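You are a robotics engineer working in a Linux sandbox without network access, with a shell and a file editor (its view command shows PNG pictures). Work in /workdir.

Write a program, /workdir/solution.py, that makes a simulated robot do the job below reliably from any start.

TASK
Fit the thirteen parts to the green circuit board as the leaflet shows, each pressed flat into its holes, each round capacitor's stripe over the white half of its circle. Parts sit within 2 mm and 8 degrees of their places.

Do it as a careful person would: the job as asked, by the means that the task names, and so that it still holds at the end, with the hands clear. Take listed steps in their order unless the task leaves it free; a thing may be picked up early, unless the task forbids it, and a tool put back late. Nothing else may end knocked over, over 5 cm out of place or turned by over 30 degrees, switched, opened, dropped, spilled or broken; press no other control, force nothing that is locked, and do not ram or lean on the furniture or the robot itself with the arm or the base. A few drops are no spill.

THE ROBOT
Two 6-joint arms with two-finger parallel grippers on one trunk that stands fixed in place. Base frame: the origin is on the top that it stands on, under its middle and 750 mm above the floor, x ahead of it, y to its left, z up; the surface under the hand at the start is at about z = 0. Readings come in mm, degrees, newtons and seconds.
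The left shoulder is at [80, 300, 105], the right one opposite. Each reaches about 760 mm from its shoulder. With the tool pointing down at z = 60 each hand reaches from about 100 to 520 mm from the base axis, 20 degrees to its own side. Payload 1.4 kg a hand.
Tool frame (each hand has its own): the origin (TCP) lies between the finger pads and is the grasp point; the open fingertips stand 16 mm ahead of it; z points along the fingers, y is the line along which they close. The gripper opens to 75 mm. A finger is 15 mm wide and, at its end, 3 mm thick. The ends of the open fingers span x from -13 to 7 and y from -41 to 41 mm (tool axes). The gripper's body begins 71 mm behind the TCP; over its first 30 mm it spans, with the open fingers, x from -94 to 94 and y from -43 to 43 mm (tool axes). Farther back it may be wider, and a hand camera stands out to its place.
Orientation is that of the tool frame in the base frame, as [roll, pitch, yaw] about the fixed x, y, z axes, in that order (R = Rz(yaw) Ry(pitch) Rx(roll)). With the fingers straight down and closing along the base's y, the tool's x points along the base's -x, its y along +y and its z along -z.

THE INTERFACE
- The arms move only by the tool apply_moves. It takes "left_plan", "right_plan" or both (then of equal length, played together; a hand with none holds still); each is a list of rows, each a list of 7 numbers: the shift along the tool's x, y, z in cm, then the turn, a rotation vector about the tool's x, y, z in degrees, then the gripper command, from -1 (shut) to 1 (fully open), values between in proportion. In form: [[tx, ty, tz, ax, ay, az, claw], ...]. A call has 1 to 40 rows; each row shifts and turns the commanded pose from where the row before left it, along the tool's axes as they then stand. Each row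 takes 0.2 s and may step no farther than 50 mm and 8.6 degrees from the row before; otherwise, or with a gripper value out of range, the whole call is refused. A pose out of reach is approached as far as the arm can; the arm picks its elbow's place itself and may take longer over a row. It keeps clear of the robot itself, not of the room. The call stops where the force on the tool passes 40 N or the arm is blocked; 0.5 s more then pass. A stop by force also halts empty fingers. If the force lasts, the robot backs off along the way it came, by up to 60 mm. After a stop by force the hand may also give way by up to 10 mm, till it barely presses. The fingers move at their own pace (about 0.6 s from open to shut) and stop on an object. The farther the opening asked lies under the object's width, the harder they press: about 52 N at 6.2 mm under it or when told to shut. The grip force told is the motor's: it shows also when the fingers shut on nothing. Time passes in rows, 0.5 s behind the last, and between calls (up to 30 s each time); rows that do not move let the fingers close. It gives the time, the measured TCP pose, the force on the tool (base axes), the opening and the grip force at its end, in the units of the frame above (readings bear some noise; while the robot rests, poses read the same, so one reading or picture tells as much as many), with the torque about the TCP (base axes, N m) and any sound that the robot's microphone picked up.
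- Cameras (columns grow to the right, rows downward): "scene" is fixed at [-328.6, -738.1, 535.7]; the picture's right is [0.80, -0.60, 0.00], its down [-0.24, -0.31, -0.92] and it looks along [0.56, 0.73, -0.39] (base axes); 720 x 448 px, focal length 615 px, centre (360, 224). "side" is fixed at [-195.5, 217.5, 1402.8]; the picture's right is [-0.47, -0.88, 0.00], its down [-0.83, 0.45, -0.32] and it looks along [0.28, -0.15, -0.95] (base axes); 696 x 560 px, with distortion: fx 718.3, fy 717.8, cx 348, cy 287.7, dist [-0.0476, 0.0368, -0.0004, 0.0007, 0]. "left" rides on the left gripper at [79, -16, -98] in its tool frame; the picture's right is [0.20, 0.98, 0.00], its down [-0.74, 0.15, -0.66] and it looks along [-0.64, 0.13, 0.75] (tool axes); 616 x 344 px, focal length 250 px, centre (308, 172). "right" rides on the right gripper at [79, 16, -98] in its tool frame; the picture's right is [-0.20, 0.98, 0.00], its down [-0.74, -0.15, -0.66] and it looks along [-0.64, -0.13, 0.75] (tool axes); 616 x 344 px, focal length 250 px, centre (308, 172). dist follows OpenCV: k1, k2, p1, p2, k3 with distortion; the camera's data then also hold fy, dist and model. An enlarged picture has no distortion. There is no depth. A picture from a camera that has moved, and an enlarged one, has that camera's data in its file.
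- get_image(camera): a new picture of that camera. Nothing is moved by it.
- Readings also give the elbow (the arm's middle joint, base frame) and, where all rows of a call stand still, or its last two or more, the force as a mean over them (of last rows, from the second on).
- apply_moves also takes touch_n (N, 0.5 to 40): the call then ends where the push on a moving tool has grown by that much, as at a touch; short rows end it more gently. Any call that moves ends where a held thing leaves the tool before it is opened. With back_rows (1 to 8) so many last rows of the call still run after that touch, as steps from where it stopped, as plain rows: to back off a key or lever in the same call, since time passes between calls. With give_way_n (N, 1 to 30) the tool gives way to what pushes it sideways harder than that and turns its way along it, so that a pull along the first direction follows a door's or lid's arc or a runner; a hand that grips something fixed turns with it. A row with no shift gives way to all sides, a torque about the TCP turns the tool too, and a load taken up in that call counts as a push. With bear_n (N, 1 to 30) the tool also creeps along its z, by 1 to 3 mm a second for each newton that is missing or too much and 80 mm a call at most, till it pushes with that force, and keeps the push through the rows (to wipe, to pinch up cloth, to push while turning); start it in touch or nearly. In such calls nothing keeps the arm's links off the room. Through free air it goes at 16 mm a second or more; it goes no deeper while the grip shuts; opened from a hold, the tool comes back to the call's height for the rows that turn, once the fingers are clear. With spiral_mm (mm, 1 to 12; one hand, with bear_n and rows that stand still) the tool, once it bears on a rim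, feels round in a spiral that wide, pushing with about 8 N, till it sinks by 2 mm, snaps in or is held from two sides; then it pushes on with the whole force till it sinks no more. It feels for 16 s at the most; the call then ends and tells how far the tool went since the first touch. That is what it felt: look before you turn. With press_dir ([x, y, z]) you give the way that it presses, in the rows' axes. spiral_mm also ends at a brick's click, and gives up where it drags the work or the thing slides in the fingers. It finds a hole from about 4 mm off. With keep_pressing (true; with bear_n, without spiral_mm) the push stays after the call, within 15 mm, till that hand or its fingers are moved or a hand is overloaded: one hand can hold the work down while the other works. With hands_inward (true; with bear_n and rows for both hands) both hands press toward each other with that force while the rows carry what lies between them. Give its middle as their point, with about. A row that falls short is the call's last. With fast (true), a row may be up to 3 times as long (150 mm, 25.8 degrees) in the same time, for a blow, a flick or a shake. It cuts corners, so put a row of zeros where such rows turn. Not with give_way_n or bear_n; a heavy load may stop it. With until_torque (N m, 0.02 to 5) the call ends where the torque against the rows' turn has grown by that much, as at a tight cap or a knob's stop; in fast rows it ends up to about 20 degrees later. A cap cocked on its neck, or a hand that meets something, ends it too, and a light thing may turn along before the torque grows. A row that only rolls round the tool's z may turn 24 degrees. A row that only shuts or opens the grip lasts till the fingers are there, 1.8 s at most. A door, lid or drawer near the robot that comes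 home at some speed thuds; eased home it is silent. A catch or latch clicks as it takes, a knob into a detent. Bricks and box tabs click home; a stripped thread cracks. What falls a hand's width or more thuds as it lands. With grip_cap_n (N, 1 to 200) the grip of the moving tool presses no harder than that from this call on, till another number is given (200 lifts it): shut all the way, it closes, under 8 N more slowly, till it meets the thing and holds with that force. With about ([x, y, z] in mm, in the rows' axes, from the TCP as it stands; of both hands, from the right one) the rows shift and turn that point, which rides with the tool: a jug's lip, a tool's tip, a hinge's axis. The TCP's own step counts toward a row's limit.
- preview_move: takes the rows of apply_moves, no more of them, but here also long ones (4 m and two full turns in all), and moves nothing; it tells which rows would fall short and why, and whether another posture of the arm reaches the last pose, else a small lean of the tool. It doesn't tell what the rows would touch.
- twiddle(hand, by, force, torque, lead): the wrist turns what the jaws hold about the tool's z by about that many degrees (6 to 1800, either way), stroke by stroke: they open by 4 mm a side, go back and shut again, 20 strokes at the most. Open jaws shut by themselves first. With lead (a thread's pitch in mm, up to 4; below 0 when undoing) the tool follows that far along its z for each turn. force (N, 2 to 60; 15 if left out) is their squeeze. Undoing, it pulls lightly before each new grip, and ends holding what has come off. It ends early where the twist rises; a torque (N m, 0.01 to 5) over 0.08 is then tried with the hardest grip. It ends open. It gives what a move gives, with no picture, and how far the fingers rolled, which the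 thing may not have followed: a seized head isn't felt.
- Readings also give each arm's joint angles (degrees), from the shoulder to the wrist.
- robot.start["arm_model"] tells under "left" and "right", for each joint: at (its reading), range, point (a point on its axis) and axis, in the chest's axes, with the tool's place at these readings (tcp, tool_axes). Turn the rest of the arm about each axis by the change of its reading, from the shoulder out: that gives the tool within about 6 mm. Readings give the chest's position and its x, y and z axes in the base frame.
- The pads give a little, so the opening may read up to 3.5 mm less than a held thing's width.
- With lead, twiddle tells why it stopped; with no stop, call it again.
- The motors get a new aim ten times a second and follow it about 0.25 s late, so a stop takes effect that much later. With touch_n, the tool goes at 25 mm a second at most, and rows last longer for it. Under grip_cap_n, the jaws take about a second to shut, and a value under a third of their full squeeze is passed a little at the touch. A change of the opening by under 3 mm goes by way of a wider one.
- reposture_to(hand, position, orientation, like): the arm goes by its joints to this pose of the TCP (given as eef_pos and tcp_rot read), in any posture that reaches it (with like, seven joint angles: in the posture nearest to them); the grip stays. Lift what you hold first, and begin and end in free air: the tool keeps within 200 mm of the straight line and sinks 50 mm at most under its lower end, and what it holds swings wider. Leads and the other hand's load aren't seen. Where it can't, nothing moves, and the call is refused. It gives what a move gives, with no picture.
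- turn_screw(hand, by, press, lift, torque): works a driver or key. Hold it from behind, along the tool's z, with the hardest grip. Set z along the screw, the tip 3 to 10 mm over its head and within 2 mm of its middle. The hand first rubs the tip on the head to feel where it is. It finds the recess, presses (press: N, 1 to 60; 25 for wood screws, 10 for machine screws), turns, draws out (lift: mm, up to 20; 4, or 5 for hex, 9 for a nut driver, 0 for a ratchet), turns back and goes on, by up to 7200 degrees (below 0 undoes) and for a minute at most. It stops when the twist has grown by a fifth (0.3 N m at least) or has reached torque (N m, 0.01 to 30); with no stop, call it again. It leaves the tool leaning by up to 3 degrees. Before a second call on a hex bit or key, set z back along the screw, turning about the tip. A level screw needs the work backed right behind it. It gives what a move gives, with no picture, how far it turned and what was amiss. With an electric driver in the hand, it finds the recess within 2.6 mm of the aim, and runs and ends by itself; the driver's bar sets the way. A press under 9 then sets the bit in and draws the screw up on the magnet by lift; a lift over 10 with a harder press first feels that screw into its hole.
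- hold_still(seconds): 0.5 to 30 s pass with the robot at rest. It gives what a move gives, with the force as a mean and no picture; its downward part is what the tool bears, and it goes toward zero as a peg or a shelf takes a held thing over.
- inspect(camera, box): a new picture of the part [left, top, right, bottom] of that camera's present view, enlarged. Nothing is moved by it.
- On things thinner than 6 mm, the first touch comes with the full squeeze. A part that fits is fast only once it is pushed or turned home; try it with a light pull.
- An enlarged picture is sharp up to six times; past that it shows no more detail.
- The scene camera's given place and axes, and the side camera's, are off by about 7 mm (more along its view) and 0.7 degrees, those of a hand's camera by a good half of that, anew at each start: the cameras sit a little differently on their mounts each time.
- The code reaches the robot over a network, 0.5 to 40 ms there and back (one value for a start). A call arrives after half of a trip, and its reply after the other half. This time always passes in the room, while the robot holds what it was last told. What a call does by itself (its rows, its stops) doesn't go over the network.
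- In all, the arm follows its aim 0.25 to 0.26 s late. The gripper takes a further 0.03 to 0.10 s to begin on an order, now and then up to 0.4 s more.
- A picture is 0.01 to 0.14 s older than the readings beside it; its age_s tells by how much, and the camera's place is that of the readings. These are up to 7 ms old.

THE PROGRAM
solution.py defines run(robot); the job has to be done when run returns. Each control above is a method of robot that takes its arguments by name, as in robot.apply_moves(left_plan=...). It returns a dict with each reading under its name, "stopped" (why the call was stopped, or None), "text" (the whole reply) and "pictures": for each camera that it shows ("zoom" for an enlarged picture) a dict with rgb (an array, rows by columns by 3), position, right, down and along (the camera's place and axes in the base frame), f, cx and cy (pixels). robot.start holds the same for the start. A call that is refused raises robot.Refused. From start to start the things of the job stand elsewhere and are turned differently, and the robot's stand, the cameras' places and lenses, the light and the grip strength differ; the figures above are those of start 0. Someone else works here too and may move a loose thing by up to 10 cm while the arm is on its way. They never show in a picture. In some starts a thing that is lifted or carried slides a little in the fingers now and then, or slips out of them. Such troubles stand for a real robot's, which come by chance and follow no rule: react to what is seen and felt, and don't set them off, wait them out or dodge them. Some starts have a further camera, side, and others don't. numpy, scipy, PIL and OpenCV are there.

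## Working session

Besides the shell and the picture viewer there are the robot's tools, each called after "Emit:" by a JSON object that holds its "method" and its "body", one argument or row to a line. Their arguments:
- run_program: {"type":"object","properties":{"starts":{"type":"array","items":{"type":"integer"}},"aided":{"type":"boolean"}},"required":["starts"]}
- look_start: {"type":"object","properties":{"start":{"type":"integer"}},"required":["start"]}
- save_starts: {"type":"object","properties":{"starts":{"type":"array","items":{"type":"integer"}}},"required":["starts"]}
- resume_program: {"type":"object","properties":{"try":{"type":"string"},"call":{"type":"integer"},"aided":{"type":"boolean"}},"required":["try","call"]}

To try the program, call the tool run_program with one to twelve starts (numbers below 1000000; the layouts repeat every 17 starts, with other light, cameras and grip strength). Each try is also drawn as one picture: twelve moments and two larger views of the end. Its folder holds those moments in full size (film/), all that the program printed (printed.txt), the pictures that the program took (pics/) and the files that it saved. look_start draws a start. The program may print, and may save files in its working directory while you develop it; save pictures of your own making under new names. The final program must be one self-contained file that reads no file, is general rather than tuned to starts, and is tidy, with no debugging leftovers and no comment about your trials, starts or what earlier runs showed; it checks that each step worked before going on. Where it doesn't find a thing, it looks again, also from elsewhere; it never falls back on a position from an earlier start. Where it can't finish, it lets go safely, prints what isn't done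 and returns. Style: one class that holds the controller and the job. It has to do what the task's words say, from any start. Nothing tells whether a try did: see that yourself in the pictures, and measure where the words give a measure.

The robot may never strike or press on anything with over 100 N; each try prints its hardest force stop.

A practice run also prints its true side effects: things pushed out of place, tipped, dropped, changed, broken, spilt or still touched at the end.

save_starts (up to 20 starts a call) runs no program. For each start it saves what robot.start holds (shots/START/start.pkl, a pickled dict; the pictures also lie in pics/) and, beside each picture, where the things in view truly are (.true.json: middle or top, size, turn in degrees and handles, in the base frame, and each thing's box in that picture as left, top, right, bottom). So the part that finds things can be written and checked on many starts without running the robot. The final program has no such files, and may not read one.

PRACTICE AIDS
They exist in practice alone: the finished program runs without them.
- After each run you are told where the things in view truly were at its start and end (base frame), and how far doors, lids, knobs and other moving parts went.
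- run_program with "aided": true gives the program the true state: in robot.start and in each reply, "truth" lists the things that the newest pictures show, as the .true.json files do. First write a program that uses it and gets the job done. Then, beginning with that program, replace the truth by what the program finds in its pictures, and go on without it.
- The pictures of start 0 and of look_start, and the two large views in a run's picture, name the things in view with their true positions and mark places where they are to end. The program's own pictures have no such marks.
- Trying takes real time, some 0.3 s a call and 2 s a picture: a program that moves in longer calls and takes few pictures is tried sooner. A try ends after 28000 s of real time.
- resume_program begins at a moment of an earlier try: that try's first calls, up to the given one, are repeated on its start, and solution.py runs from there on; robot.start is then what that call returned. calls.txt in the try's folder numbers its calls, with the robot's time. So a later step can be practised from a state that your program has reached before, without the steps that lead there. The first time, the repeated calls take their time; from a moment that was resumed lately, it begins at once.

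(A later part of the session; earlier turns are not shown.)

```bash
cd /workdir && cat src/q_handle.py
```

```text
    # ------------------------------------------------------------ watching a part

    def view_of(self, hand, part, P, margin=12.0):
        model = part.kind.model
        return self.look(hand, carry(P, [model.middle])[0], 2 * (model.radius + margin))

    def regard(self, hand, part, P, covariance, search):
        """A part's pose as a hand's camera shows it, some mm at most from where it should be."""
        view = self.screen(self.view_of(hand, part, P, 8 + search), part, fixtures=True)
        fit = follow_part(part.kind, view, P, covariance, search)
        if not convincing(fit):
            raise Missing(f"the {part.kind.name} is not where it was")
        return fit.pose

    def regard_held(self, hand, part, depth=0.2, view=None):
        """Find how a part lies in the fingers. Its distance from the camera is known to a depth already."""
        kind = part.kind
        view = view or self.view_of(hand, part, self.tool(hand) @ part.grip)
        P = view.tool @ squared(kind, part.grip)
        ray = unit(carry(P, [kind.model.middle])[0] - view.camera[:3, 3])
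        fits = []
        for loose in (1.0, 3.5):
            covariance = doubts(view.tool, np.full(3, 2.0 * loose), (1.5, 5 * loose, 1.5))
            covariance[:3, :3] += (depth ** 2 - 4) * loose ** 2 * np.outer(ray, ray)
            covariance[3:, 3:] += 50 * kind.round * np.outer(P[:3, 2], P[:3, 2])
            fits.append(follow_part(kind, view, P, covariance, 3 * loose))
            if convincing(fits[0], 0.62):
                break
        fit = best_fit(fits)
        if not convincing(fit):
            raise Trouble(f"the {kind.name} doesn't show in the {hand} hand")
        found = fit.pose @ unrolled(kind, fit.pose, P) if part.shown else fit.pose
        part.grip = inv(view.tool) @ found
        return found

    def register(self, view, hiding=(), slid=np.zeros(3)):
        """Set a close view right by the board's print, and with it its arm's pose until that travels on.

        The print may also seem to have slid by some vector.
        """
        seen, fits = screened(self.screen(view), hiding), []
        guesses = [self.board] + [shift(slid) @ self.board] * bool(slid.any())
        for stages, guess in product((WIDE, FAR + WIDE), guesses):
            prior = belief(guess, doubts(guess, (2.5, 2.5, 2.5), (0.3, 0.3, 0.4)))
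            fits += filter(None, [refine(self.print_model, guess, [seen], stages + FINE, prior)])
            if fits and fits[-1].support > 0.6:
                break
        fit = max(fits, key=lambda fit: fit.support, default=None)
        if not fit or fit.support < 0.45 or fit.length < 40:
            raise Trouble("the board's print doesn't show")
        self.arm[view.hand].foot, view.tool, view.camera = self.board @ inv(fit.pose) @ np.array([view.foot, view.tool, view.camera])
        view.doubt = 0.12
        view.screens = [self.fingers(view.hand, view.tool), *view.screens[1:]]
        return fit

    def regard_site(self, hand, part, site, pushing=False):
        """See a held part and the board at once, with the other hand's camera too if that watches: the part's pose and the eye's."""
        model, foot = part.kind.model, self.arm[hand].foot
        view = self.look(hand, carry(self.tool(hand) @ part.grip, [[0, 0, 4]])[0], 95)
        P = self.regard_held(hand, part, view=self.screen(view))
        self.register(view, [(P, model.body)], (P - site.seat)[:3, 3] * (pushing, pushing, 0))
        site.crossed = False
        with suppress(Trouble):
            if site.watched:
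                self.regard_across(part, view)
                site.crossed = True
        if pushing:
            self.arm[hand].foot = foot
        return view.tool @ part.grip, view.camera

    def regard_across(self, part, own):
        """Find, by the other hand's camera, how far a held part is from the camera that took a registered view of it."""
        kind, P = part.kind, own.tool @ part.grip
        middle = carry(P, [kind.model.middle])[0]
        side = self.look(OTHER[own.hand], middle - 8 * UP, 105)
        self.register(side, [(P, kind.model.body)])
        views = [self.screen(own), self.screen(side)]
        ray = unit(middle - own.camera[:3, 3])
        covariance = doubts(P, (0.3, 0.3, 0.3), (1.2, 1.2, 1.2 + 5 * kind.round))
        covariance[:3, :3] += 9 * np.outer(ray, ray)
        first = follow_part(kind, views[1], P, covariance, 5)
        fit = convincing(first, 0.4) and refine(kind.model, first.pose, views, FINE, belief(P, covariance))
        if not fit:
            raise Trouble(f"the {kind.name} doesn't show from the side")
        part.grip = inv(own.tool) @ fit.pose @ unrolled(kind, fit.pose, P)

    def lookouts(self, hand, part, seat, count=70):
        """Postures from which the other hand's camera tells best how far from this hand's camera a part at its seat is."""
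        other, model, T = OTHER[hand], part.kind.model, seat @ inv(part.grip)
        middle = carry(seat, [model.middle])[0]
        ray = unit(middle - (T @ self.arm[hand].mount)[:3, 3])
        self.width[other] = OPEN
        q, eyes = self.viewpoints(other, corners(25, 25, 10) + middle, 150, 620, (24, 75), 60000, 28.0)
        near = ramp(np.linalg.norm(eyes - middle, axis=1), 800, 230)
        chosen = np.argsort(-near * np.linalg.norm(np.cross(unit(eyes - middle), ray), axis=1) * self.rng.uniform(0.5, 1, len(q)))[:count]
        view = Record(balls=self.shadow(hand, self.solve(hand, T)[0]))
        view.screens = [self.fingers(hand, T)] + [(p.pose, p.kind.model.body) for p in self.parts if p.fitted]
        lines = carry(self.board, self.print_model.edges[::4, :3])
        lines, worth = lines[np.linalg.norm(lines - middle, axis=1) < 80], []
        for eye in eyes[chosen]:
            view.camera = shift(eye)
            points, along, weight = seen_edges(model, carry(inv(seat), [eye])[0])
            points = carry(seat, points)
            telling = weight * (unit(np.cross(along @ seat[:3, :3].T, points - eye)) @ ray) ** 2 @ unscreened(view, points)
            worth.append(np.tanh(telling / 30) * np.tanh(unscreened(view, lines).sum() * unit(eye - middle)[2] / 50))
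        return q[chosen], unit(eyes[chosen] - middle), near[chosen] * worth

    def post_watcher(self, hand, part, site):
        """Bring the other hand's camera to where it shows a held part over its seat, if that can be done."""
        q, outlooks, worth = self.lookouts(hand, part, site.seat)
        for _ in range(min(4, len(q))):
            k = np.argmax(worth)
            worth *= 1 - 0.7 * ramp(outlooks @ outlooks[k], 0.93, 0.99)
            with suppress(NoWay):
                self.travel(OTHER[hand], q[k])
                site.watched = True
                self.regard_site(hand, part, site)
                if site.crossed:
                    return

    def present(self, hand, part):
        """Show a held part's pins to the other hand's camera, to learn how it is turned."""
        kind, other = part.kind, OTHER[hand]
        self.rest(other)
        T, q = self.middle_stances(hand)
        P = T @ part.grip
        away = (P[:, :3, 2] * unit((BASE_X + 60, SIDE[other] * BASE_Y, 330) - P[:, :3, 3])).sum(1)
        k = np.argmin(4 * away + np.abs(q - self.true_joints(hand)).max(1) / 100 + np.abs(P[:, 2, 3] - 150) / 150 + self.ill_fame(hand, T))
        self.goals.append((hand, T[k]))
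        self.travel(hand, q[k])
        views = [self.view_of(hand, part, self.tool(hand) @ part.grip)]
        P = self.regard_held(hand, part, view=views[0])
        self.width[other] = OPEN
        q, eyes = self.viewpoints(other, carry(P, kind.tips), 150, 260, (30, 60), 12000, axes=P[:3, :3] @ TOOL_DOWN)
        if not len(q):
            raise NoWay(f"the {other} camera can't get at the {kind.name}")
        self.travel(other, q[np.argmin(np.linalg.norm(eyes - P[:3, 3], axis=1) + np.abs(q - REST).max(1))])
        views.append(self.view_of(other, part, P, 18))
        views[1].doubt = 2.5
        maps = [cue_maps(view, carry(P, [kind.model.middle])[0], kind.model.radius + 10) for view in views]
        fit = find_pose(kind, views, maps, [P])
        if fit and kind.round:
            fit = settle_roll(kind, fit, views, maps)
        if not convincing(fit):
            raise Trouble(f"the {kind.name} doesn't show to the {other} camera")
        part.grip = part.grip @ shift(kind.centre) @ pose((inv(P) @ fit.pose)[:3, :3]) @ shift(-kind.centre)
        part.shown = True

    # ------------------------------------------------------------ taking and letting go

    def lay(self, part, P):
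        part.pose, part.block = P, part_block(part.kind, P)

    def holder(self, part):
        return next((hand for hand in HANDS if self.held[hand] is part), None)

    def is_between_fingers(self, hand, kind, grip):
        return abs(self.opening(hand) + 1.2 - grasp_width(kind, inv(grip))) < 3.6

    def check_hold(self, hand):
        """Note where a part has left the fingers, if it has."""
        part = self.held[hand]
        if part and not self.is_between_fingers(hand, part.kind, part.grip):
            self.held[hand] = None
            if not self.holder(part):
                self.lay(part, self.tool(hand) @ part.grip)
                part.sure = False
            self.set_fingers(hand, self.width[hand] + 6)
            raise Trouble(f"the {part.kind.name} has left the {hand} fingers")

    def grasp(self, hand, part, P):
        """Shut the fingers on a part that is at P."""
        grip, width = squared(part.kind, inv(self.tool(hand)) @ P), self.width[hand]
        try:
            self.set_fingers(hand, 0.0)
            if not self.is_between_fingers(hand, part.kind, grip):
                raise Missing(f"the {hand} fingers missed the {part.kind.name}")
        except Trouble:
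            self.set_fingers(hand, width)
            raise
        self.held[hand], self.width[hand] = part, self.opening(hand)
        part.grip, part.block, part.shown, part.strikes = grip, None, False, 0

    def let_go(self, hand, extra):
        """Stop pushing, and open the fingers by so much more than the held part's width."""
        self.follow(hand, [self.joints(hand)])
        self.held[hand] = None
        self.set_fingers(hand, self.width[hand] + 1.2 + extra)

    def rise(self, hand, height):
        """Go straight up, or as much that way as the arm can."""
        T = self.tool(hand)
        inward = unit(((BASE_X, SIDE[hand] * BASE_Y, 0) - T[:3, 3]) * (1, 1, 0))
        goals = pose(None, [share * height * (UP + slant * inward) for slant in (0, 0.3, -0.3, 0.8) for share in (1, 0.7)]) @ T
        self.glide(hand, goals[np.argmax(np.minimum(self.solve(hand, goals)[1], 0))], 9.0)

    def pick(self, part, plan):
        hand, kind = plan.hand, part.kind
        self.rest(OTHER[hand])
        self.width[hand] = plan.opening
        T = part.pose @ plan.grasp
        back = self.lift_for(hand, T)
        self.approach(hand, self.hover_for(hand, T, back), T)
        covariance = doubts(np.eye(4), (3, 3, 1), (2, 2, 4))
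        covariance[3:, 3:] += 100 * kind.round * np.outer(part.pose[:3, 2], part.pose[:3, 2])
        P = self.regard(hand, part, part.pose, covariance, 8)
        T = P @ unrolled(kind, P, part.pose) @ plan.grasp
        self.lay(part, P)
        self.dock(hand, self.hover_for(hand, T, back), T, (2.0, 1.3, 1.2))
        self.grasp(hand, part, P)
        part.handovers = 0
        for height in (30, 55):
            self.rise(hand, height)
            self.check_hold(hand)
            if distance(self.tool(hand), T) > 10:
                return self.regard_held(hand, part, 1.2)
        self.let_go(hand, 7)
        self.lay(part, P)
        raise Missing(f"the {kind.name} is stuck")

    def drag(self, part, plan):
        """Shove a part along the bench; stop where it catches on something."""
        hand, dip = plan.hand, shift(0, 0, -plan.dip)
        self.rest(OTHER[hand])
        self.width[hand] = 0.0
        hover = self.hover_for(hand, plan.start, self.lift_for(hand, plan.start))
        self.approach(hand, hover, plan.start)
        self.failures.append((hand, plan.start))
        self.dock(hand, hover, plan.start, (2.5, 2.5, 2.0))
        part.sure = False
        self.glide(hand, dip @ plan.start)
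        for T in blend(plan.start, plan.end, np.linspace(0, 1, int(distance(plan.start, plan.end) / 20) + 2)[1:]):
            self.glide(hand, dip @ T, 4.0)
            if distance(self.tool(hand), T) > 12:
                break
        self.lay(part, shift(plan.step + (self.tool(hand) - plan.end)[:3, 3] * (1, 1, 0)) @ part.pose)
        self.glide(hand, shift(4 * UP - 4 * unit(plan.step)) @ self.tool(hand))
        self.rise(hand, 40)

    def hand_over(self, giver, part, plan):
        taker, kind = OTHER[giver], part.kind
        self.rest(taker)
        grip = part.grip
        self.goals.append((giver, self.tool_at(giver, plan.joints)))
        self.travel(giver, plan.joints)
        P = self.regard_held(giver, part)
        if distance(grip, part.grip) > 1.5 or angle_between(grip, part.grip) > 12:
            return
        self.width[taker] = float(grasp_width(kind, plan.taken)) + 12
        self.approach(taker, P @ plan.taken @ shift(0, 0, -48), P @ plan.taken)
        covariance = doubts(np.eye(4), (2.5, 2.5, 2.5), (1.5, 1.5, 1.5))
        seen = self.regard(taker, part, P, covariance, 9)
        self.glide(taker, seen @ unrolled(kind, seen, P) @ plan.taken @ shift(0, 0, -22))
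        seen = self.regard(taker, part, P, covariance, 9)
        T = seen @ unrolled(kind, seen, P) @ plan.taken
        self.dock(taker, self.hover_for(taker, T, -16 * T[:3, 2]), T, (1.2, 1.2, 1.2))
        self.grasp(taker, part, seen)
        self.let_go(giver, 12)
        self.glide(taker, self.tool(taker) @ shift(0, 0, -45), 8.0)
        part.handovers += 1
        self.check_hold(taker)
        self.regard_held(taker, part, 1.2)

    def put_down(self, hand, part, count=3000):
        """Lay a held part on a free spot of the bench, as near to a resting pose as the grip allows."""
        kind = part.kind
        spots = self.rng.uniform((100, -450, 0), (420, 450, 0), (count, 3))
        R = axis_rot(2, self.rng.uniform(0, 360, count)) @ TOOL_DOWN @ axis_rot(1, self.rng.uniform(-40, 40, count))
        T = pose(R, spots - R @ carry(part.grip, [kind.centre])[0])
        part_low = carry(T @ part.grip, np.r_[kind.body, kind.tips])[..., 2].min(1)
        low = np.minimum(part_low, carry(T, finger_skin(round(self.width[hand]))[:, :3])[..., 2].min(1) - 1)
        T[:, 2, 3] -= low
        P = T @ part.grip
        tilt = np.degrees(np.arccos(np.clip(P[:, 2, :3] @ kind.rests[:, 2, :3].T, -1, 1))).min(1)
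        cost = self.spot_cost(part, spots) + tilt / 10 + (part_low - low) / 4 + np.abs(spots[:, 1]) / 120
        cost += self.pose_cost(hand, part, shift(0, 0, 3) @ T, np.full(count, self.width[hand] + 12))
        cost[floor_heights(self.fixtures, spots) > 0] = np.inf
        k = np.argmin(cost)
        if not np.isfinite(cost[k]):
            raise Trouble(f"no free spot for the {kind.name}")
        self.rest(OTHER[hand])
        self.approach(hand, shift(0, 0, 35) @ T[k], T[k])
        self.glide(hand, shift(0, 0, -2) @ T[k], 6.0)
        self.let_go(hand, 12)
        self.lay(part, P[k])
        part.sure = False
        self.rise(hand, 45)

    # ------------------------------------------------------------ fitting a held part

    def landing(self, hand, part, seat, q):
        """How far the shoulder must turn from true joint angles to lower the pins to the board, the pace of that, and their miss."""
        def tips(q):
            return carry(inv(seat) @ self.tool_at(hand, q) @ part.grip, part.kind.tips)

        sink = (tips(q) - tips(q + SHOULDER))[:, 2].mean()
        way = tips(q)[:, 2].min() / sink
        return Record(way=way, sink=sink, miss=np.linalg.norm((tips(q + SHOULDER * way) - part.kind.tips)[:, :2], axis=1).max())

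    def line_up(self, hand, part, site, doubt):
        """Poise the pins so that the shoulder alone can lower them into their holes.

        Joints stick and slip on small moves, so the hand comes in anew until it lands well. Gives the shoulder's way to go.
        """
        seat, askew = site.seat @ doubt, None
        for attempt in range(14):
            q = self.solve(hand, seat @ shift(0, 0, PIN_LENGTH) @ inv(part.grip))[0]
            poised = self.tool_at(hand, q - SHOULDER * 4.5 / self.landing(hand, part, seat, q).sink)
            askew = inv(poised) @ self.hover_for(hand, poised, 9 * UP) if askew is None else askew
            self.glide(hand, poised @ askew)
            self.glide(hand, poised, 5.0, site.bias)
            tolerance = 0.45 + 0.05 * attempt
            site.bias = np.clip(site.bias + max(0.7 - 0.1 * attempt, 0.35) * self.joint_miss(hand, poised), -1.5, 1.5)
            if self.landing(hand, part, seat, self.true_joints(hand)).miss < tolerance + 0.15:
                self.regard_site(hand, part, site)
            landing = self.landing(hand, part, seat, self.true_joints(hand))
            if landing.miss < tolerance + 0.1:
                break
        return landing.way + 2.0 / landing.sink

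    def press(self, hand, part, seat, force):
        """Lead the joints so that they push a held part down with a force once it is at its seat."""
        q = self.solve(hand, seat @ inv(part.grip))[0]
        lead = push_leads(hand, q, part.grip[:3, 3], -force * UP)
        goal = self.motor_joints(hand, q, -lead) + lead
        self.follow(hand, np.linspace(self.aimed_joints(hand), goal, 5)[[1, 2, 3, 4, 4]])

    def push_home(self, hand, part, site, snaps):
        """Press harder and harder while the pins are seen to go in; True if the part snaps home or looks it."""
        for force in PUSHES:
            self.press(hand, part, site.seat, force)
            if self.heard["snap"] > snaps:
                if force > PUSHES[0]:
                    return True
                continue
            P, eye = self.regard_site(hand, part, site, True)
            state = seating(part.kind, site.seat, P, eye, 0.3 if site.crossed else 3.0)
            if not (state.entered if force == PUSHES[0] else state.deep):
                return False
        return state.home

    def insert(self, hand, part):
        kind = part.kind
        slot = part.slot @ kind.symmetries[np.argmin(self.slot_costs(hand, part, inv(part.grip)[None]))]
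        site = Record(seat=self.board @ slot, watched=False, crossed=False, bias=np.zeros(6))
        self.rest(OTHER[hand])
        self.approach(hand, shift(0, 0, 45) @ site.seat @ inv(part.grip), site.seat @ inv(part.grip))
        self.regard_site(hand, part, site)
        for attempt in range(8):
            self.resume(hand, after=40)
            self.glide(hand, shift(0, 0, 16) @ site.seat @ inv(part.grip), 7.0)
            self.check_hold(hand)
            self.regard_site(hand, part, site)
            if not site.crossed and attempt % 3 == 0:
                self.post_watcher(hand, part, site)
            way = self.line_up(hand, part, site, shift(*self.rng.normal(size=2) * (0.35 if site.crossed else 0.8) * (attempt > 2), 0))
            start, snaps = self.aimed_joints(hand), self.heard["snap"]
            way += (self.joints(hand) - start + friction_lag(hand, start)) @ SHOULDER
            self.follow(hand, start + SHOULDER * np.linspace(0, way, 5)[1:, None])
            if self.push_home(hand, part, site, snaps):
                return self.release(hand, part, slot, self.heard["snap"] > snaps)
            self.follow(hand, [self.joints(hand)])
            self.rise(hand, 14)
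        self.rise(hand, 25)
        part.shown = False
        raise Trouble(f"the {kind.name} did not go into its holes")

    def release(self, hand, part, slot, snapped):
        """Let go of a part that sits in its holes, and get clear of it."""
        T, width = self.tool(hand), self.width[hand] + 6
        spare = skin_gaps(T[None], width, [p.block for p in self.parts if p.block])[0]
        self.let_go(hand, 5 + np.clip(2 * (spare - 2), 0, 6))
        self.lay(part, self.board @ slot)
        part.seat, part.snapped, part.fitted, part.sure = slot, snapped, True, False
        self.goals = []
        self.rise(hand, 12 + carry(part.pose, part.kind.body)[:, 2].max() - carry(T, [[0, 0, TIP]])[0, 2])

    def measure(self, part):
        """How a part stands against its place on the board, as seen from two sides; None if it doesn't show there."""
        kind, seat = part.kind, self.board @ part.seat
        middle = carry(seat, [kind.model.middle])[0]
        views = self.two_views(middle, 100)
        for view in views:
            self.register(view)
        views = [self.screen(view, part) for view in views]
        maps = [cue_maps(view, middle, kind.model.radius + 8) for view in views]
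        prior, slides = belief(seat, doubts(seat, (2, 2, 3), (5, 5, 8))), np.zeros((len(views), 2))
        fit = best_fit(polish(kind.model, seat @ shift(0, 0, lift), views, maps, stages + FINE, prior, slides)
                       for lift, stages in ((0, FINE[:1]), (0, WIDE), (PIN_LENGTH, WIDE)))
        if fit and kind.striped:
            fit = settle_roll(kind, fit, views, maps)
        if not convincing(fit):
            return None
        return inv(seat) @ fit.pose @ (np.eye(4) if kind.striped else unrolled(kind, fit.pose, seat))

    def verify(self, part):
        """Count a part as loose again unless one of two looks shows it flat and straight in its place."""
        findings = []
        for _ in range(2):
            found = self.measure(part)
            if found is not None:
                findings.append(found)
                if sits_well(found):
                    part.sure = True
                    return
        part.sure = bool(findings) or part.snapped
        if findings or not part.snapped:
            part.fitted = False
            self.lay(part, self.board @ part.seat @ findings[-1] if findings else part.pose)
            raise Trouble(f"the {part.kind.name} doesn't sit well")
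```

```bash
cd /workdir && cat src/r_job.py src/h_errors.py
```

```text
    # ------------------------------------------------------------ the job

    def take(self, part):
        """Pick a loose part up, or shove it to where that is easier."""
        plan = self.plan_pick(part, part.pose)
        on_board = covered(self.fixtures[2], part.pose[:3, 3])
        shove = None if on_board or (plan and plan.cost < HOPELESS) else self.plan_drag(part)
        if shove:
            self.drag(part, shove)
        elif plan:
            self.pick(part, plan)
        else:
            raise Missing(f"no hand can take the {part.kind.name}")

    def bring(self, hand, part):
        """Take a held part one step on toward its place."""
        grasp = inv(part.grip)[None]
        direct = self.slot_costs(hand, part, grasp).min() + hold_cost(part.kind, grasp)[0].clip(0, 5)
        handover = self.plan_handover(hand, part, grasp, np.zeros(1)) if direct > 4 and part.handovers < 2 else None
        if part.strikes > 3:
            self.put_down(hand, part)
        elif handover and handover.cost + 2 * part.handovers < direct:
            self.hand_over(hand, part, handover)
        elif not np.isfinite(direct):
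            self.put_down(hand, part)
        elif not part.shown and (part.kind.round or part.strikes >= 1):
            self.present(hand, part)
        else:
            self.insert(hand, part)

    def find_again(self, part):
        self.forget(part)
        spot = carry(part.pose, [part.kind.centre])[0]
        fit = self.examine(spot, [part.kind], 8.0)
        if fit:
            self.take_in(fit)
        else:
            self.survey(spot)
            self.comb_board(spot, 90)

    def advance(self, part):
        hand = self.holder(part)
        if hand:
            self.bring(hand, part)
        elif part.fitted:
            self.verify(part)
        elif part.sure:
            self.take(part)
        else:
            self.find_again(part)

    def recover(self):
        """After a step went wrong: see what the hands still hold, and get them clear."""
        self.failures += self.goals
        for hand in sorted(HANDS, key=lambda hand: bool(self.held[hand])):
            with suppress(Trouble):
                self.check_hold(hand)
            with suppress(Trouble):
                if not self.held[hand] and distance(self.tool(hand), self.tool(OTHER[hand])) < 60:
                    self.glide(hand, self.tool(hand) @ shift(0, 0, -35))
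                elif self.height(hand, self.true_joints(hand)) < CRUISE - 10:
                    self.rise(hand, 40)

    def occupant(self, slot):
        return next((part for part in self.parts if part.fitted and distance(part.slot, slot) < 1), None)

    def fit_step(self, name, slot):
        """Fit one part of a kind to a place and see that it sits there; False if that fails again and again."""
        self.failures, patience = [], 60.0
        while patience > 0:
            self.goals, part = [], self.occupant(slot)
            if part and part.sure:
                return True
            loose = (part for part in self.parts if part.kind.name == name and not part.fitted)
            part = part or min(loose, key=lambda part: (not self.holder(part), distance(part.pose, self.board @ slot)), default=None)
            patience -= 1 if part else 15
            try:
                if part:
                    part.slot = slot
                    self.advance(part)
                else:
                    self.survey()
                    if patience < 40:
                        self.comb_board(self.board[:3, 3], np.inf)
            except Trouble as trouble:
                self.report(trouble)
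                if part and self.holder(part):
                    part.strikes += 0.4 if isinstance(trouble, NoWay) else 1
                elif part and isinstance(trouble, Missing):
                    part.sure = False
                self.recover()
        return False

    def report(self, trouble):
        print(f"{self.reply['time_s']:.0f} s: {trouble}")

    def persist(self, action, *arguments):
        """Do something, with up to two more tries; False if none works."""
        for _ in range(3):
            self.goals = []
            try:
                action(*arguments)
                return True
            except Trouble as trouble:
                self.report(trouble)
                self.recover()
        return False

    def prepare(self):
        self.find_board()
        for hand in HANDS:
            self.calibrate(hand)
            self.white[hand] = grey_tint(self.look(hand).rgb)
        self.fixtures = fixture_blocks(self.board)

    def empty_hands(self):
        for hand in HANDS:
            if self.held[hand]:
                self.put_down(hand, self.held[hand])

    def go_over(self, steps):
        """See to it that each of some places has its part, looking anew at those that are there."""
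        for name, slot in steps:
            if self.occupant(slot):
                self.occupant(slot).sure = False
            self.fit_step(name, slot)
            self.persist(self.empty_hands)

    def work(self):
        steps = [(name, shift(u, v, 0)) for name, u, v in STEPS]
        if self.persist(self.withdraw) and self.persist(self.prepare):
            for count, step in enumerate(steps):
                pops = self.heard["pop"]
                self.go_over([step])
                if self.heard["pop"] > pops:
                    for part in self.parts:
                        part.snapped = False
                    self.go_over([step for step in steps[:count] if self.occupant(step[1])])
            for _ in range(3):
                heard = dict(self.heard)
                self.go_over(steps)
                if self.heard == heard:
                    break
        for hand in HANDS:
            self.persist(self.rest, hand)
        undone = [name for name, slot in steps if not self.occupant(slot)]
        print("Not fitted: " + ", ".join(undone) if undone else "All parts are fitted.")


def run(robot):
    BoardFitter(robot).work()


# ---------------------------------------------------------------- how the arms differ from their readings

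# An arm's errors, as usual values and spreads. For each joint: its offset, its bend under the arm's weight, its bend
# under the motor's pull, its play toward that pull and its play toward the weight. Then the camera's mount and the arm's foot.
USUAL_ERRORS = np.r_[np.zeros(6), 0, 0.05, 0.05, 0.33, 0.39, 0.25, 0.16, 0.08, 0.04, 0.09, 0.13, 0.14,
                     0.08, np.zeros(5), 0, 0.22, 0.05, 0.13, 0.12, 0.07, np.zeros(6), 0, 0, -1.0, 0, -0.9, 0]
ERROR_SPREAD = np.r_[0.3, 0.4, 0.5, 2.0, 1.2, 2.4, 0.01, 0.02, 0.07, 0.1, 0.2, 0.35, 0.08, 0.04, 0.02, 0.04, 0.08, 0.07,
                     0.04, 0.04, 0.03, 0.02, 0.05, 0.04, 0.01, 0.12, 0.06, 0.05, 0.05, 0.12,
                     3.0, 3.0, 4.0, 0.3, 0.3, 0.2, 9.0, 1.5, 1.5, 0.1, 0.45, 0.01]


def error_causes(hand, q, trail):
    """What each of a joint's five errors grows with; trail is the reading less the command."""
    torque = gravity_torque(hand, q)
    trail = np.clip(trail + np.zeros_like(torque), -4, 4)
    return np.stack([np.ones_like(torque), torque, trail, np.clip(trail / 0.15, -1, 1), np.tanh(torque / 0.1)], -2)


def arm_model(hand, errors):
    """An arm as its errors make it."""
    base = shift(BASE_X, SIDE[hand] * BASE_Y, 0)
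    return Record(errors=errors, joints=errors[:30].reshape(5, 6), mount=camera_mount(hand) @ twist(errors[30:36]),
                  foot=base @ twist(errors[36:]) @ inv(base))


def friction_lag(hand, q):
    """How far each moving joint usually trails its command."""
    return np.array([0.45, 0.25, 0.2, 0.78, 0.92, 0.82]) + np.array([0, 0.15, 0.18, 0.45, 0, 0]) * np.abs(gravity_torque(hand, q))


def sighting(view, fit):
    """What one view of the board tells about the camera's pose."""
    back = np.kron(np.eye(2), view.camera[:3, :3].T)
    spread = 2 * back @ fit.spread @ back.T + np.diag([0.35] * 3 + [0.1] * 3) ** 2
    return Record(hand=view.hand, q=view.q, causes=error_causes(view.hand, view.q, view.trail), seen=inv(view.camera) @ fit.pose,
                  weights=np.linalg.inv(np.linalg.cholesky(spread)))


def fit_errors(sightings, board, errors):
    """The level board's pose and both arms' errors that best explain the sightings."""
    count = len(USUAL_ERRORS)
    spread = np.r_[100, 100, 0.5, 20, ERROR_SPREAD, ERROR_SPREAD]
    usual = np.r_[board[:2, 3], BOARD_HEIGHT, np.degrees(np.arctan2(board[1, 0], board[0, 0])), USUAL_ERRORS, USUAL_ERRORS]
    x = np.r_[usual[:4], errors["left"], errors["right"]]

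    def misfit(hand, own, values):
        arm = arm_model(hand, values[4:])
        camera = arm.foot @ forward(hand, own.q + (own.causes * arm.joints).sum(1)) @ arm.mount
        seen = inv(camera) @ shift(values[:3]) @ turn(0, 0, values[3])
        return np.einsum("nij,nj->ni", own.weights, np.c_[seen[:, :3, 3] - own.seen[:, :3, 3], rotvec(seen @ inv(own.seen))]).ravel()

    for tolerance in (30.0, 8.0, 3.0, 3.0):
        information, pull = np.diag(spread ** -2.0), (usual - x) / spread ** 2
        for k, hand in enumerate(HANDS):
            seen_by = [s for s in sightings if s.hand == hand]
            if seen_by:
                own = Record(**{name: np.array([getattr(s, name) for s in seen_by]) for name in ("q", "causes", "seen", "weights")})
                columns = np.r_[0:4, 4 + k * count:4 + (k + 1) * count]
                left = misfit(hand, own, x[columns])
                J = np.array([misfit(hand, own, x[columns] + step) - left for step in 0.01 * np.eye(len(columns))]) / 0.01
                trust = 1 / (1 + (left / tolerance) ** 2)
                information[np.ix_(columns, columns)] += (J * trust) @ J.T
                pull[columns] -= J @ (trust * left)
        x += np.linalg.solve(information, pull)
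    return shift(x[:3]) @ turn(0, 0, x[3]), dict(zip(HANDS, x[4:].reshape(2, -1)))
```

```bash
cd /workdir && cat src/p_plan.py src/o_survey.py
```

```text
    # ------------------------------------------------------------ choosing grasps

    def ill_fame(self, hand, T):
        """A cost for tool poses near those at which a hand has failed."""
        return sum(4 * ramp(distance(T, P), 25, 3) * ramp(angle_between(T, P), 40, 5) for by, P in self.failures if by == hand)

    def pose_cost(self, hand, part, T, widths):
        """How awkward tool poses are for a hand that comes down to them with these openings."""
        (q, above), room = self.solve(hand, np.stack([T, shift(0, 0, 35) @ T]))
        cost = 2 * shortfall(room.min(0), 3, 14) + 5 * (1 + T[:, 2, 2])
        cost += self.ill_fame(hand, T)
        k = np.flatnonzero(np.isfinite(cost))
        if len(k):
            spot = T[k, :3, 3].mean(0)
            blocks = [b for b in self.blocks(part) if gaps(np.r_[spot, 0.0][None], [b], 150.0) < 150]
            cost[k] += 0.5 * shortfall(skin_gaps(T[k], widths[k], blocks), 0.3, 1.2)
            k = np.flatnonzero(np.isfinite(cost))
            cost[k] += 3 * shortfall(skin_gaps(shift(0, 0, 4) @ T[k], widths[k], blocks), 0.8, 4.5)
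            k = np.flatnonzero(np.isfinite(cost))
        if len(k):
            balls = arm_balls(hand, self.arm[hand].foot, q[k], np.r_[hand_balls(hand), finger_balls(35)])
            cost[k] += 2 * shortfall(self.room_around(balls[:, :-14], self.blocks(part), self.body(OTHER[hand], REST)), 4, 20)
            cost[k] += 4 * shortfall(self.guard_room(hand, np.stack([q[k], above[k]])).min(0), 1, 16)
        return cost

    def pick_grasps(self, hand, part, P):
        """The grasps by which a hand can take a part that lies at P, their costs and their openings."""
        G = grasps(part.kind, P, 45)
        G = G[(carry(P @ G, [[TIP_MIDDLE, 0, TIP]])[:, 0, 2] > 0) & (self.solve(hand, P @ G)[1] > 3)]
        cost = hold_cost(part.kind, G)
        G, cost = G[np.isfinite(cost)], cost[np.isfinite(cost)]
        widths = grasp_width(part.kind, G)
        wide, narrow = (self.pose_cost(hand, part, P @ G, widths + extra) + extra_cost for extra, extra_cost in ((14, 0), (7, 1)))
        return Record(poses=G, cost=cost + np.minimum(wide, narrow), openings=widths + np.where(wide <= narrow, 14, 7))

    def slot_costs(self, hand, part, G):
        """For each way round that a part may sit in its place, how awkward grasps are there."""
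        costs = []
        for way in part.kind.symmetries:
            T = self.board @ part.slot @ way @ G
            lean = 4 * shortfall(-T[:, 2, 2], np.cos(np.radians(36)), np.cos(np.radians(12)))
            costs.append(lean + self.pose_cost(hand, part, T, grasp_width(part.kind, G) + 5))
        return np.array(costs)

    def slot_grasps(self, hand, part):
        """A choice of the grasps with which a hand can fit a part, and their costs."""
        G = grasps(part.kind, np.eye(4), 31)
        G = G[(np.abs(G[:, 2, 1]) < 0.01) & (carry(G, [[TIP_MIDDLE, 0, TIP]])[:, 0, 2] > 3)]
        cost = 1.5 * hold_cost(part.kind, G)
        G, cost = G[np.isfinite(cost)], cost[np.isfinite(cost)]
        cost += self.slot_costs(hand, part, G).min(0)
        k = np.argsort(cost)[:min(400, np.isfinite(cost).sum())]
        return G[k], cost[k]

    def pair_cost(self, giver, kind, given, taken):
        """How tight it is for the other hand to take a part by these grasps while the giver holds it by one."""
        D, cost = inv(given) @ taken, np.zeros(len(taken))
        own, widths = grasp_width(kind, given), grasp_width(kind, taken)
        for width in np.unique(widths):
            k, least = np.flatnonzero(widths == width), np.full(len(taken), np.inf)
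            for open_own, open_other, back in ((0, 0, 0), (0, 12, 0), (12, 0, 0), (0, 12, 14), (12, 0, 14)):
                if len(k):
                    fingers, bodies = hand_gaps(giver, own + open_own, OTHER[giver], width + open_other, D[k] @ shift(0, 0, -back))
                    least[k] = np.minimum(least[k], np.minimum(fingers, bodies / 4))
                    k = k[least[k] > 0.8]
            cost[widths == width] = 5 * shortfall(least[widths == width], 0.8, 4.0)
        return cost

    def stance(self, hand, q):
        return arm_balls(hand, self.arm[hand].foot, q, np.r_[finger_balls(40), hand_balls(hand)])

    def air_blocks(self):
        return self.fixed + self.walls + [block(np.eye(4), 2000, 2000, (0, 40))]

    def middle_stances(self, hand):
        """Free tool poses of a hand in the air between the arms, and their joint angles."""
        if hand not in self.stances:
            T = pose(Rotation.random(60000, random_state=0).as_matrix(), self.rng.uniform((170, -190, 80), (330, 190, 260), (60000, 3)))
            q, room = self.solve(hand, T)
            T, q = T[room > 8], q[room > 8]
            free = self.room_around(self.stance(hand, q), self.air_blocks(), self.body(OTHER[hand], REST)) > 22
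            free &= guard_gap(q) > 25
            self.stances[hand] = T[free], q[free]
        return self.stances[hand]

    def meeting(self, giver, D):
        """The giver's joint angles at which the other hand best reaches the pose D in the giver's tool frame, or None."""
        taker = OTHER[giver]
        T, q = self.middle_stances(giver)
        other, room = self.solve(taker, T @ D)
        T, q, other, room = T[room > 8], q[room > 8], other[room > 8], room[room > 8]
        if not len(T):
            return None
        room = np.minimum(room, self.solve(taker, T @ D @ shift(0, 0, -50))[1])
        one, two = self.stance(giver, q), self.stance(taker, other)
        apart = np.minimum(self.room_around(two, self.air_blocks(), one[:, :LINKS]), ball_gaps(one, two[:, :LINKS]) - 20)
        apart = np.minimum(apart, guard_gap(other) - 10)
        over_board = (np.abs(carry(inv(self.board), T[:, :3, 3])[:, :2]) < np.add(BOARD_HALF, 25)).all(1)
        cost = shortfall(room, 6, 22) + shortfall(apart, 6, 30) + T[:, 2, 3] / 150 + 0.3 * over_board
        cost += self.ill_fame(giver, T)
        return q[np.argmin(cost)] if np.isfinite(cost.min()) else None

    def plan_handover(self, giver, part, given, given_cost):
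        """The best pair of one of the giver's grasps and a grasp with which the other hand can fit the part, or None."""
        taken, taken_cost = self.slot_grasps(OTHER[giver], part)
        if not (len(taken) and len(given)):
            return None
        costs, unpaired = taken_cost + given_cost[:, None], np.ones(len(given), bool)
        for _ in range(len(given) + 25):
            a, b = np.unravel_index(np.argmin(costs + 0.3 * unpaired[:, None]), costs.shape)
            if not np.isfinite(costs[a, b]):
                break
            if unpaired[a]:
                costs[a] += self.pair_cost(giver, part.kind, given[a], taken)
                unpaired[a] = False
                continue
            joints = self.meeting(giver, inv(given[a]) @ taken[b])
            if joints is not None:
                return Record(cost=costs[a, b] + 2, given=a, taken=taken[b], joints=joints)
            costs[np.ix_(angle_between(given, given[a]) < 5, angle_between(taken, taken[b]) < 5)] = np.inf
        return None

    def plan_pick(self, part, P):
        """The best way to take a part that lies at P: to fit it at once, to hand it over, or only to move it."""
        options = {hand: self.pick_grasps(hand, part, P) for hand in HANDS}
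        options = {hand: option for hand, option in options.items() if np.isfinite(option.cost).any()}
        plans = []

        def offer(hand, k, cost):
            plans.append(Record(cost=cost, hand=hand, grasp=options[hand].poses[k], opening=options[hand].openings[k]))

        for hand, option in options.items():
            k = np.argsort(option.cost)[:1500]
            direct = option.cost[k] + self.slot_costs(hand, part, option.poses[k]).min(0)
            offer(hand, k[np.argmin(direct)], direct.min())
            offer(hand, k[0], option.cost[k[0]] + DETOUR)
        for hand, option in options.items():
            if min(plan.cost for plan in plans) > option.cost.min() + 3:
                k = varied(option.poses, option.cost, 70)
                handover = self.plan_handover(hand, part, option.poses[k], option.cost[k])
                if handover:
                    offer(hand, k[handover.given], handover.cost)
        return min(plans, key=lambda plan: plan.cost, default=None)

    def spot_cost(self, part, spots):
        """How awkward it would be to take a part from some spots on the bench."""
        around = [b for b in self.blocks(part) if b.pose[2, 3] + b.half[2] > 3]
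        balls = np.c_[spots[:, :2], np.tile([8.0, 0.0], (len(spots), 1))][:, None]
        room = np.minimum(gaps(balls, around, 90.0), rod_gaps(np.abs(balls), GUARD_STAND) - 15) - part.kind.model.radius
        reach = np.hypot(spots[:, 0] - BASE_X, np.abs(spots[:, 1]) - BASE_Y)
        return 8 * ramp(room, 55, -10) ** 2 + 12 * ramp(reach, 380, 620) + 3 * ramp(reach, 190, 110)

    def plan_drag(self, part, count=1500):
        """The best way to shove a part to a better spot with shut fingertips, from behind it or pressing on it, or None."""
        points = carry(part.pose, np.r_[part.kind.body, part.kind.tips])
        centre, floor, top = carry(part.pose, [part.kind.centre])[0], points[:, 2].min(), points[:, 2].max()
        points[:, 2] = np.maximum(points[:, 2], floor + 4)
        ways = (self.board[:3, :3] @ axis_rot(2, np.arange(0, 360, 10)))[:, :, 0]
        steps = ways[:, None] * np.arange(0, 101, 10)[:, None]
        around = [b for b in self.blocks(part) if b.pose[2, 3] + b.half[2] > floor + 4]
        free = gaps(np.pad(points + steps[:, :, None], ((0, 0),) * 3 + ((0, 1),)), around)
        open_way = np.logical_and.accumulate(free >= min(free[0, 0] - 0.8, 2.0), axis=1)
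        costs = self.spot_cost(part, (centre + steps).reshape(-1, 3)).reshape(free.shape) + np.linalg.norm(steps, axis=-1) / 60
        costs = np.where(open_way, costs, np.inf)[:, 2:]
        k = np.flatnonzero(np.isfinite(costs.min(1)))
        if not len(k):
            return None
        k = k[self.rng.integers(len(k), size=count)]
        behind = ((centre - points) @ ways[k].T).max(0) + self.rng.uniform(4, 30, count)
        on_top = self.rng.random(count) < 0.25
        behind[on_top] = 0
        tips = np.c_[centre[:2] - ways[k, :2] * behind[:, None], np.where(on_top, top + 3, floor + self.rng.uniform(3, 8, count))]
        leans, yaws = (axis_rot(2, self.rng.uniform(0, 360, count)) for _ in range(2))
        R = rot(leans[:, :, 0] * self.rng.uniform(0, 55, (count, 1))) @ yaws @ TOOL_DOWN
        T, step = pose(R, tips) @ shift(-TIP_MIDDLE, 0, -TIP), steps[k, 2 + costs[k].argmin(1)]
        ends = pose(None, step + ways[k] * np.maximum(behind - part.kind.size.max() / 2, 0)[:, None]) @ T
        base = costs[k].min(1) + behind / 12 + 4 * on_top + shortfall(skin_gaps(T, 0, [part.block]) + 2 * on_top, 2.0, 3.5)
        plans, shut = [], np.zeros(count)
        for hand in HANDS:
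            cost = base + (self.pose_cost(hand, part, T, shut) + self.pose_cost(hand, part, ends, shut)) / 2
            best = np.argmin(cost)
            plans.append(Record(cost=cost[best], hand=hand, start=T[best], end=ends[best], step=step[best], dip=9.0 * on_top[best]))
        return min((plan for plan in plans if np.isfinite(plan.cost)), key=lambda plan: plan.cost, default=None)

    # ------------------------------------------------------------ finding the parts

    def scan(self, spots, count):
        """Whole pictures from above that between them show each of some spots from several places."""
        for hand in HANDS:
            self.rest(hand)
        hands, postures, eyes, worth = [], [], [], []
        for hand in (hand for hand in HANDS if not self.held[hand]):
            self.width[hand] = OPEN
            q, places = (np.concatenate(a) for a in zip(*(self.viewpoints(hand, [spot], 230, 380, (60, 90), 300)
                                                          for spot in self.rng.choice(spots, 40))))
            rays = spots - places[:, None]
            steep = ramp(-unit(rays)[..., 2], 0.6, 0.9) * ramp(np.linalg.norm(rays, axis=-1), 600, 350)
            hands += [hand] * len(q)
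            postures += list(q)
            eyes += list(places)
            worth += list(steep * self.shown(hand, self.tool_at(hand, q), spots, 6))
        need, fresh, chosen, views = np.ones(len(spots)), np.ones(len(eyes)), [], []
        for _ in range(min(count, len(eyes))):
            k = np.argmax(fresh * (worth @ need))
            need *= 1 - 0.6 * worth[k]
            fresh *= ramp(np.linalg.norm(eyes - eyes[k], axis=1), 10, 130)
            chosen.append(k)
        for hand in HANDS:
            for _ in self.tour(hand, [postures[k] for k in chosen if hands[k] == hand]):
                views.append(self.look(hand))
        return views

    def two_views(self, spot, span, hands=HANDS):
        """Close views of a spot from two sides, by the hand that gets there best."""
        for near, far in ((140, 230), (200, 340), (280, 480)):
            for hand in sorted(hands, key=lambda hand: (abs(spot[1] - SIDE[hand] * BASE_Y) - 120 * self.is_out(hand))):
                if self.held[hand]:
                    continue
                self.rest(OTHER[hand])
                self.width[hand] = OPEN
                q, eyes = self.viewpoints(hand, corners(16, 16, 10) + spot, near, far, (42, 85), 5000)
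                outlooks, views = unit(eyes - spot), []
                cost = -4 * self.unblocked(spot, eyes) - 1.5 * outlooks[:, 2]
                for _ in range(4 if len(q) > 10 else 0):
                    k = np.argmin(cost + np.abs(q - self.true_joints(hand)).max(1) / 80)
                    apart = np.degrees(np.arccos(np.clip(outlooks @ outlooks[k], -1, 1)))
                    try:
                        self.travel(hand, q[k])
                    except NoWay:
                        cost += 3 * ramp(apart, 25, 10)
                        continue
                    views.append(self.look(hand, spot, span))
                    views[-1].doubt = 0.8
                    if len(views) == 2:
                        return views
                    cost += 5 * ramp(apart, 45, 0)
        return []

    def unblocked(self, spot, eyes):
        """The share of the sight lines to a spot's surroundings that no obstacle crosses, for each eye."""
        ends = corners(9, 9, 0.0)[::2] + spot
        lines = ends[:, None] + unit(eyes[:, None] - ends)[:, :, None] * np.array([8, 16, 25, 36, 50, 75, 110.0])[:, None]
        blocks = [b for b in self.blocks() if gaps(np.r_[spot, 0.0][None], [b]) > 1]
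        return (gaps(np.concatenate([lines, 0 * lines[..., :1]], -1), blocks, 5.0) > 0).mean(1)

    def screen(self, view, without=None, fixtures=False):
        """A view with the parts, and maybe the fixtures, that may hide things in it."""
        screens = [block_screen(b, 2.5) for b in self.fixtures[:3] if fixtures]
        for part in self.parts:
            pixel, depth = project(view, carry(part.pose, [part.kind.model.middle])[0])
            if part is not without and part.block and in_picture(view, pixel, -1.3 * part.kind.model.radius * view.f / max(depth, 40)):
                screens.append((part.pose, part.kind.model.body))
        return screened(view, screens)

    def examine(self, spot, kinds, doubt=6.0):
        """Look closely at a spot; the best fit of one of some kinds of part there, or None."""
        floor = floor_heights(self.fixtures, spot)
        centre = np.r_[spot[:2], floor + 10]
        half = max(kind.model.radius for kind in kinds) + 2.5 * doubt
        views = [self.screen(view, fixtures=True) for view in self.two_views(centre, 2 * half)]
        if not views:
            return None
        maps = [cue_maps(view, centre, half) for view in views]
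        trials = [(*rough_poses(kind, maps, centre, floor, self.rng, doubt, 4000), kind) for kind in kinds]
        fits = []
        for poses, _, kind in sorted(trials, key=lambda trial: -trial[1][0])[:3]:
            fit = find_pose(kind, views, maps, poses)
            if fit and fit.score > max([15] + [0.5 * other.score for other in fits]):
                fit = improve(kind, fit, views, maps, self.rng)
                fit.kind, fit.quality = kind, fit.support + 0.2 * fit.colour
                fits.append(fit)
        return best_fit(fit for fit in fits if fit.support > 0.44 and fit.quality > 0.52 and fit.score > 55)

    def lacking(self, quality=0.0):
        """The kinds of which not all parts are found, by fits of some quality."""
        found = [part.kind.name for part in self.parts if part.quality > quality]
        return [kind for name, kind in self.kinds.items() if found.count(name) < [step[0] for step in STEPS].count(name)]

    def take_in(self, fit):
        """Note a part that was found. Of too many of one kind, the loose one that fits worst is dropped."""
        part = Record(kind=fit.kind, quality=fit.quality, slot=None, grip=None, fitted=False, sure=True)
        self.lay(part, fit.pose)
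        self.oddments = [b for b in self.oddments if not covered(b, fit.pose[:3, 3], 10)]
        wanted = any(kind is fit.kind for kind in self.lacking())
        self.parts.append(part)
        if not wanted:
            self.forget(min((p for p in self.loose() if p.kind is fit.kind), key=lambda p: p.quality))

    def loose(self):
        return [part for part in self.parts if not part.fitted and not self.holder(part)]

    def forget(self, part):
        self.parts = [other for other in self.parts if other is not part]

    def survey(self, around=None):
        """Look for the parts that are lacking, all over the bench or round a place."""
        cells = bench_cells(self.board)
        spots = cells[15:190:13, 40:-35:13].reshape(-1, 3)
        if around is not None:
            spots = spots[np.argsort(np.linalg.norm(spots - around, axis=1))[:50]]
        chart = chart_bench(self.scan(spots, 16 if around is None else 5), cells, self.fixtures + self.fixed[1:])
        if around is None:
            self.walls = back_blocks(chart)
        for part in self.loose():
            if chart.odd[footprint(part.kind, part.pose, cells, 0)].mean() < 0.25:
                self.forget(part)
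        tries = np.zeros(chart.odd.shape)
        place = self.board[:3, 3] if around is None else around
        unlikely = ramp(np.linalg.norm(cells - place, axis=-1), *((470, 520) if around is None else (110, 200)))
        for _ in range(32 if around is None else 6):
            for part in self.loose():
                chart.small &= ~footprint(part.kind, part.pose, cells, 6)
            depth = blob_depths(chart)
            merit = np.minimum(depth, 8) + 0.15 * depth - 6 * unlikely - 3 * tries
            merit[(depth < 5) | (cells[..., 0] > 515)] = -np.inf
            near = 1 - np.linalg.norm(cells - self.tool(max(HANDS, key=self.is_out))[:3, 3], axis=-1) / 120
            k = np.unravel_index(np.argmax(merit + near * (merit > 8)), merit.shape)
            if merit[k] < (2 if self.lacking() else 7) or not self.lacking(0.68):
                break
            fit = self.examine(cells[k], self.kinds.values())
            if fit:
                self.take_in(fit)
            tries += np.linalg.norm(cells - cells[k], axis=-1) < (9 if fit else 12 + depth[k])
        if around is None:
            self.walls = back_blocks(chart)
            self.oddments = [b for b in blob_blocks(chart) if not any(covered(b, part.pose[:3, 3]) for part in self.parts)]

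    def comb_board(self, around, radius):
        """Look for lacking parts on the board and its holder, where the map of the bench tells nothing."""
        spots = carry(self.board, [(u, v, 0) for u in np.linspace(-100, 100, 6) for v in (-40, 0, 40)])
        apart = np.linalg.norm((spots - around)[:, :2], axis=1)
        for spot in spots[np.argsort(apart)[:(apart < radius).sum()]]:
            fit = self.lacking() and self.examine(spot, self.lacking(), 12.0)
            if fit:
                self.take_in(fit)
```

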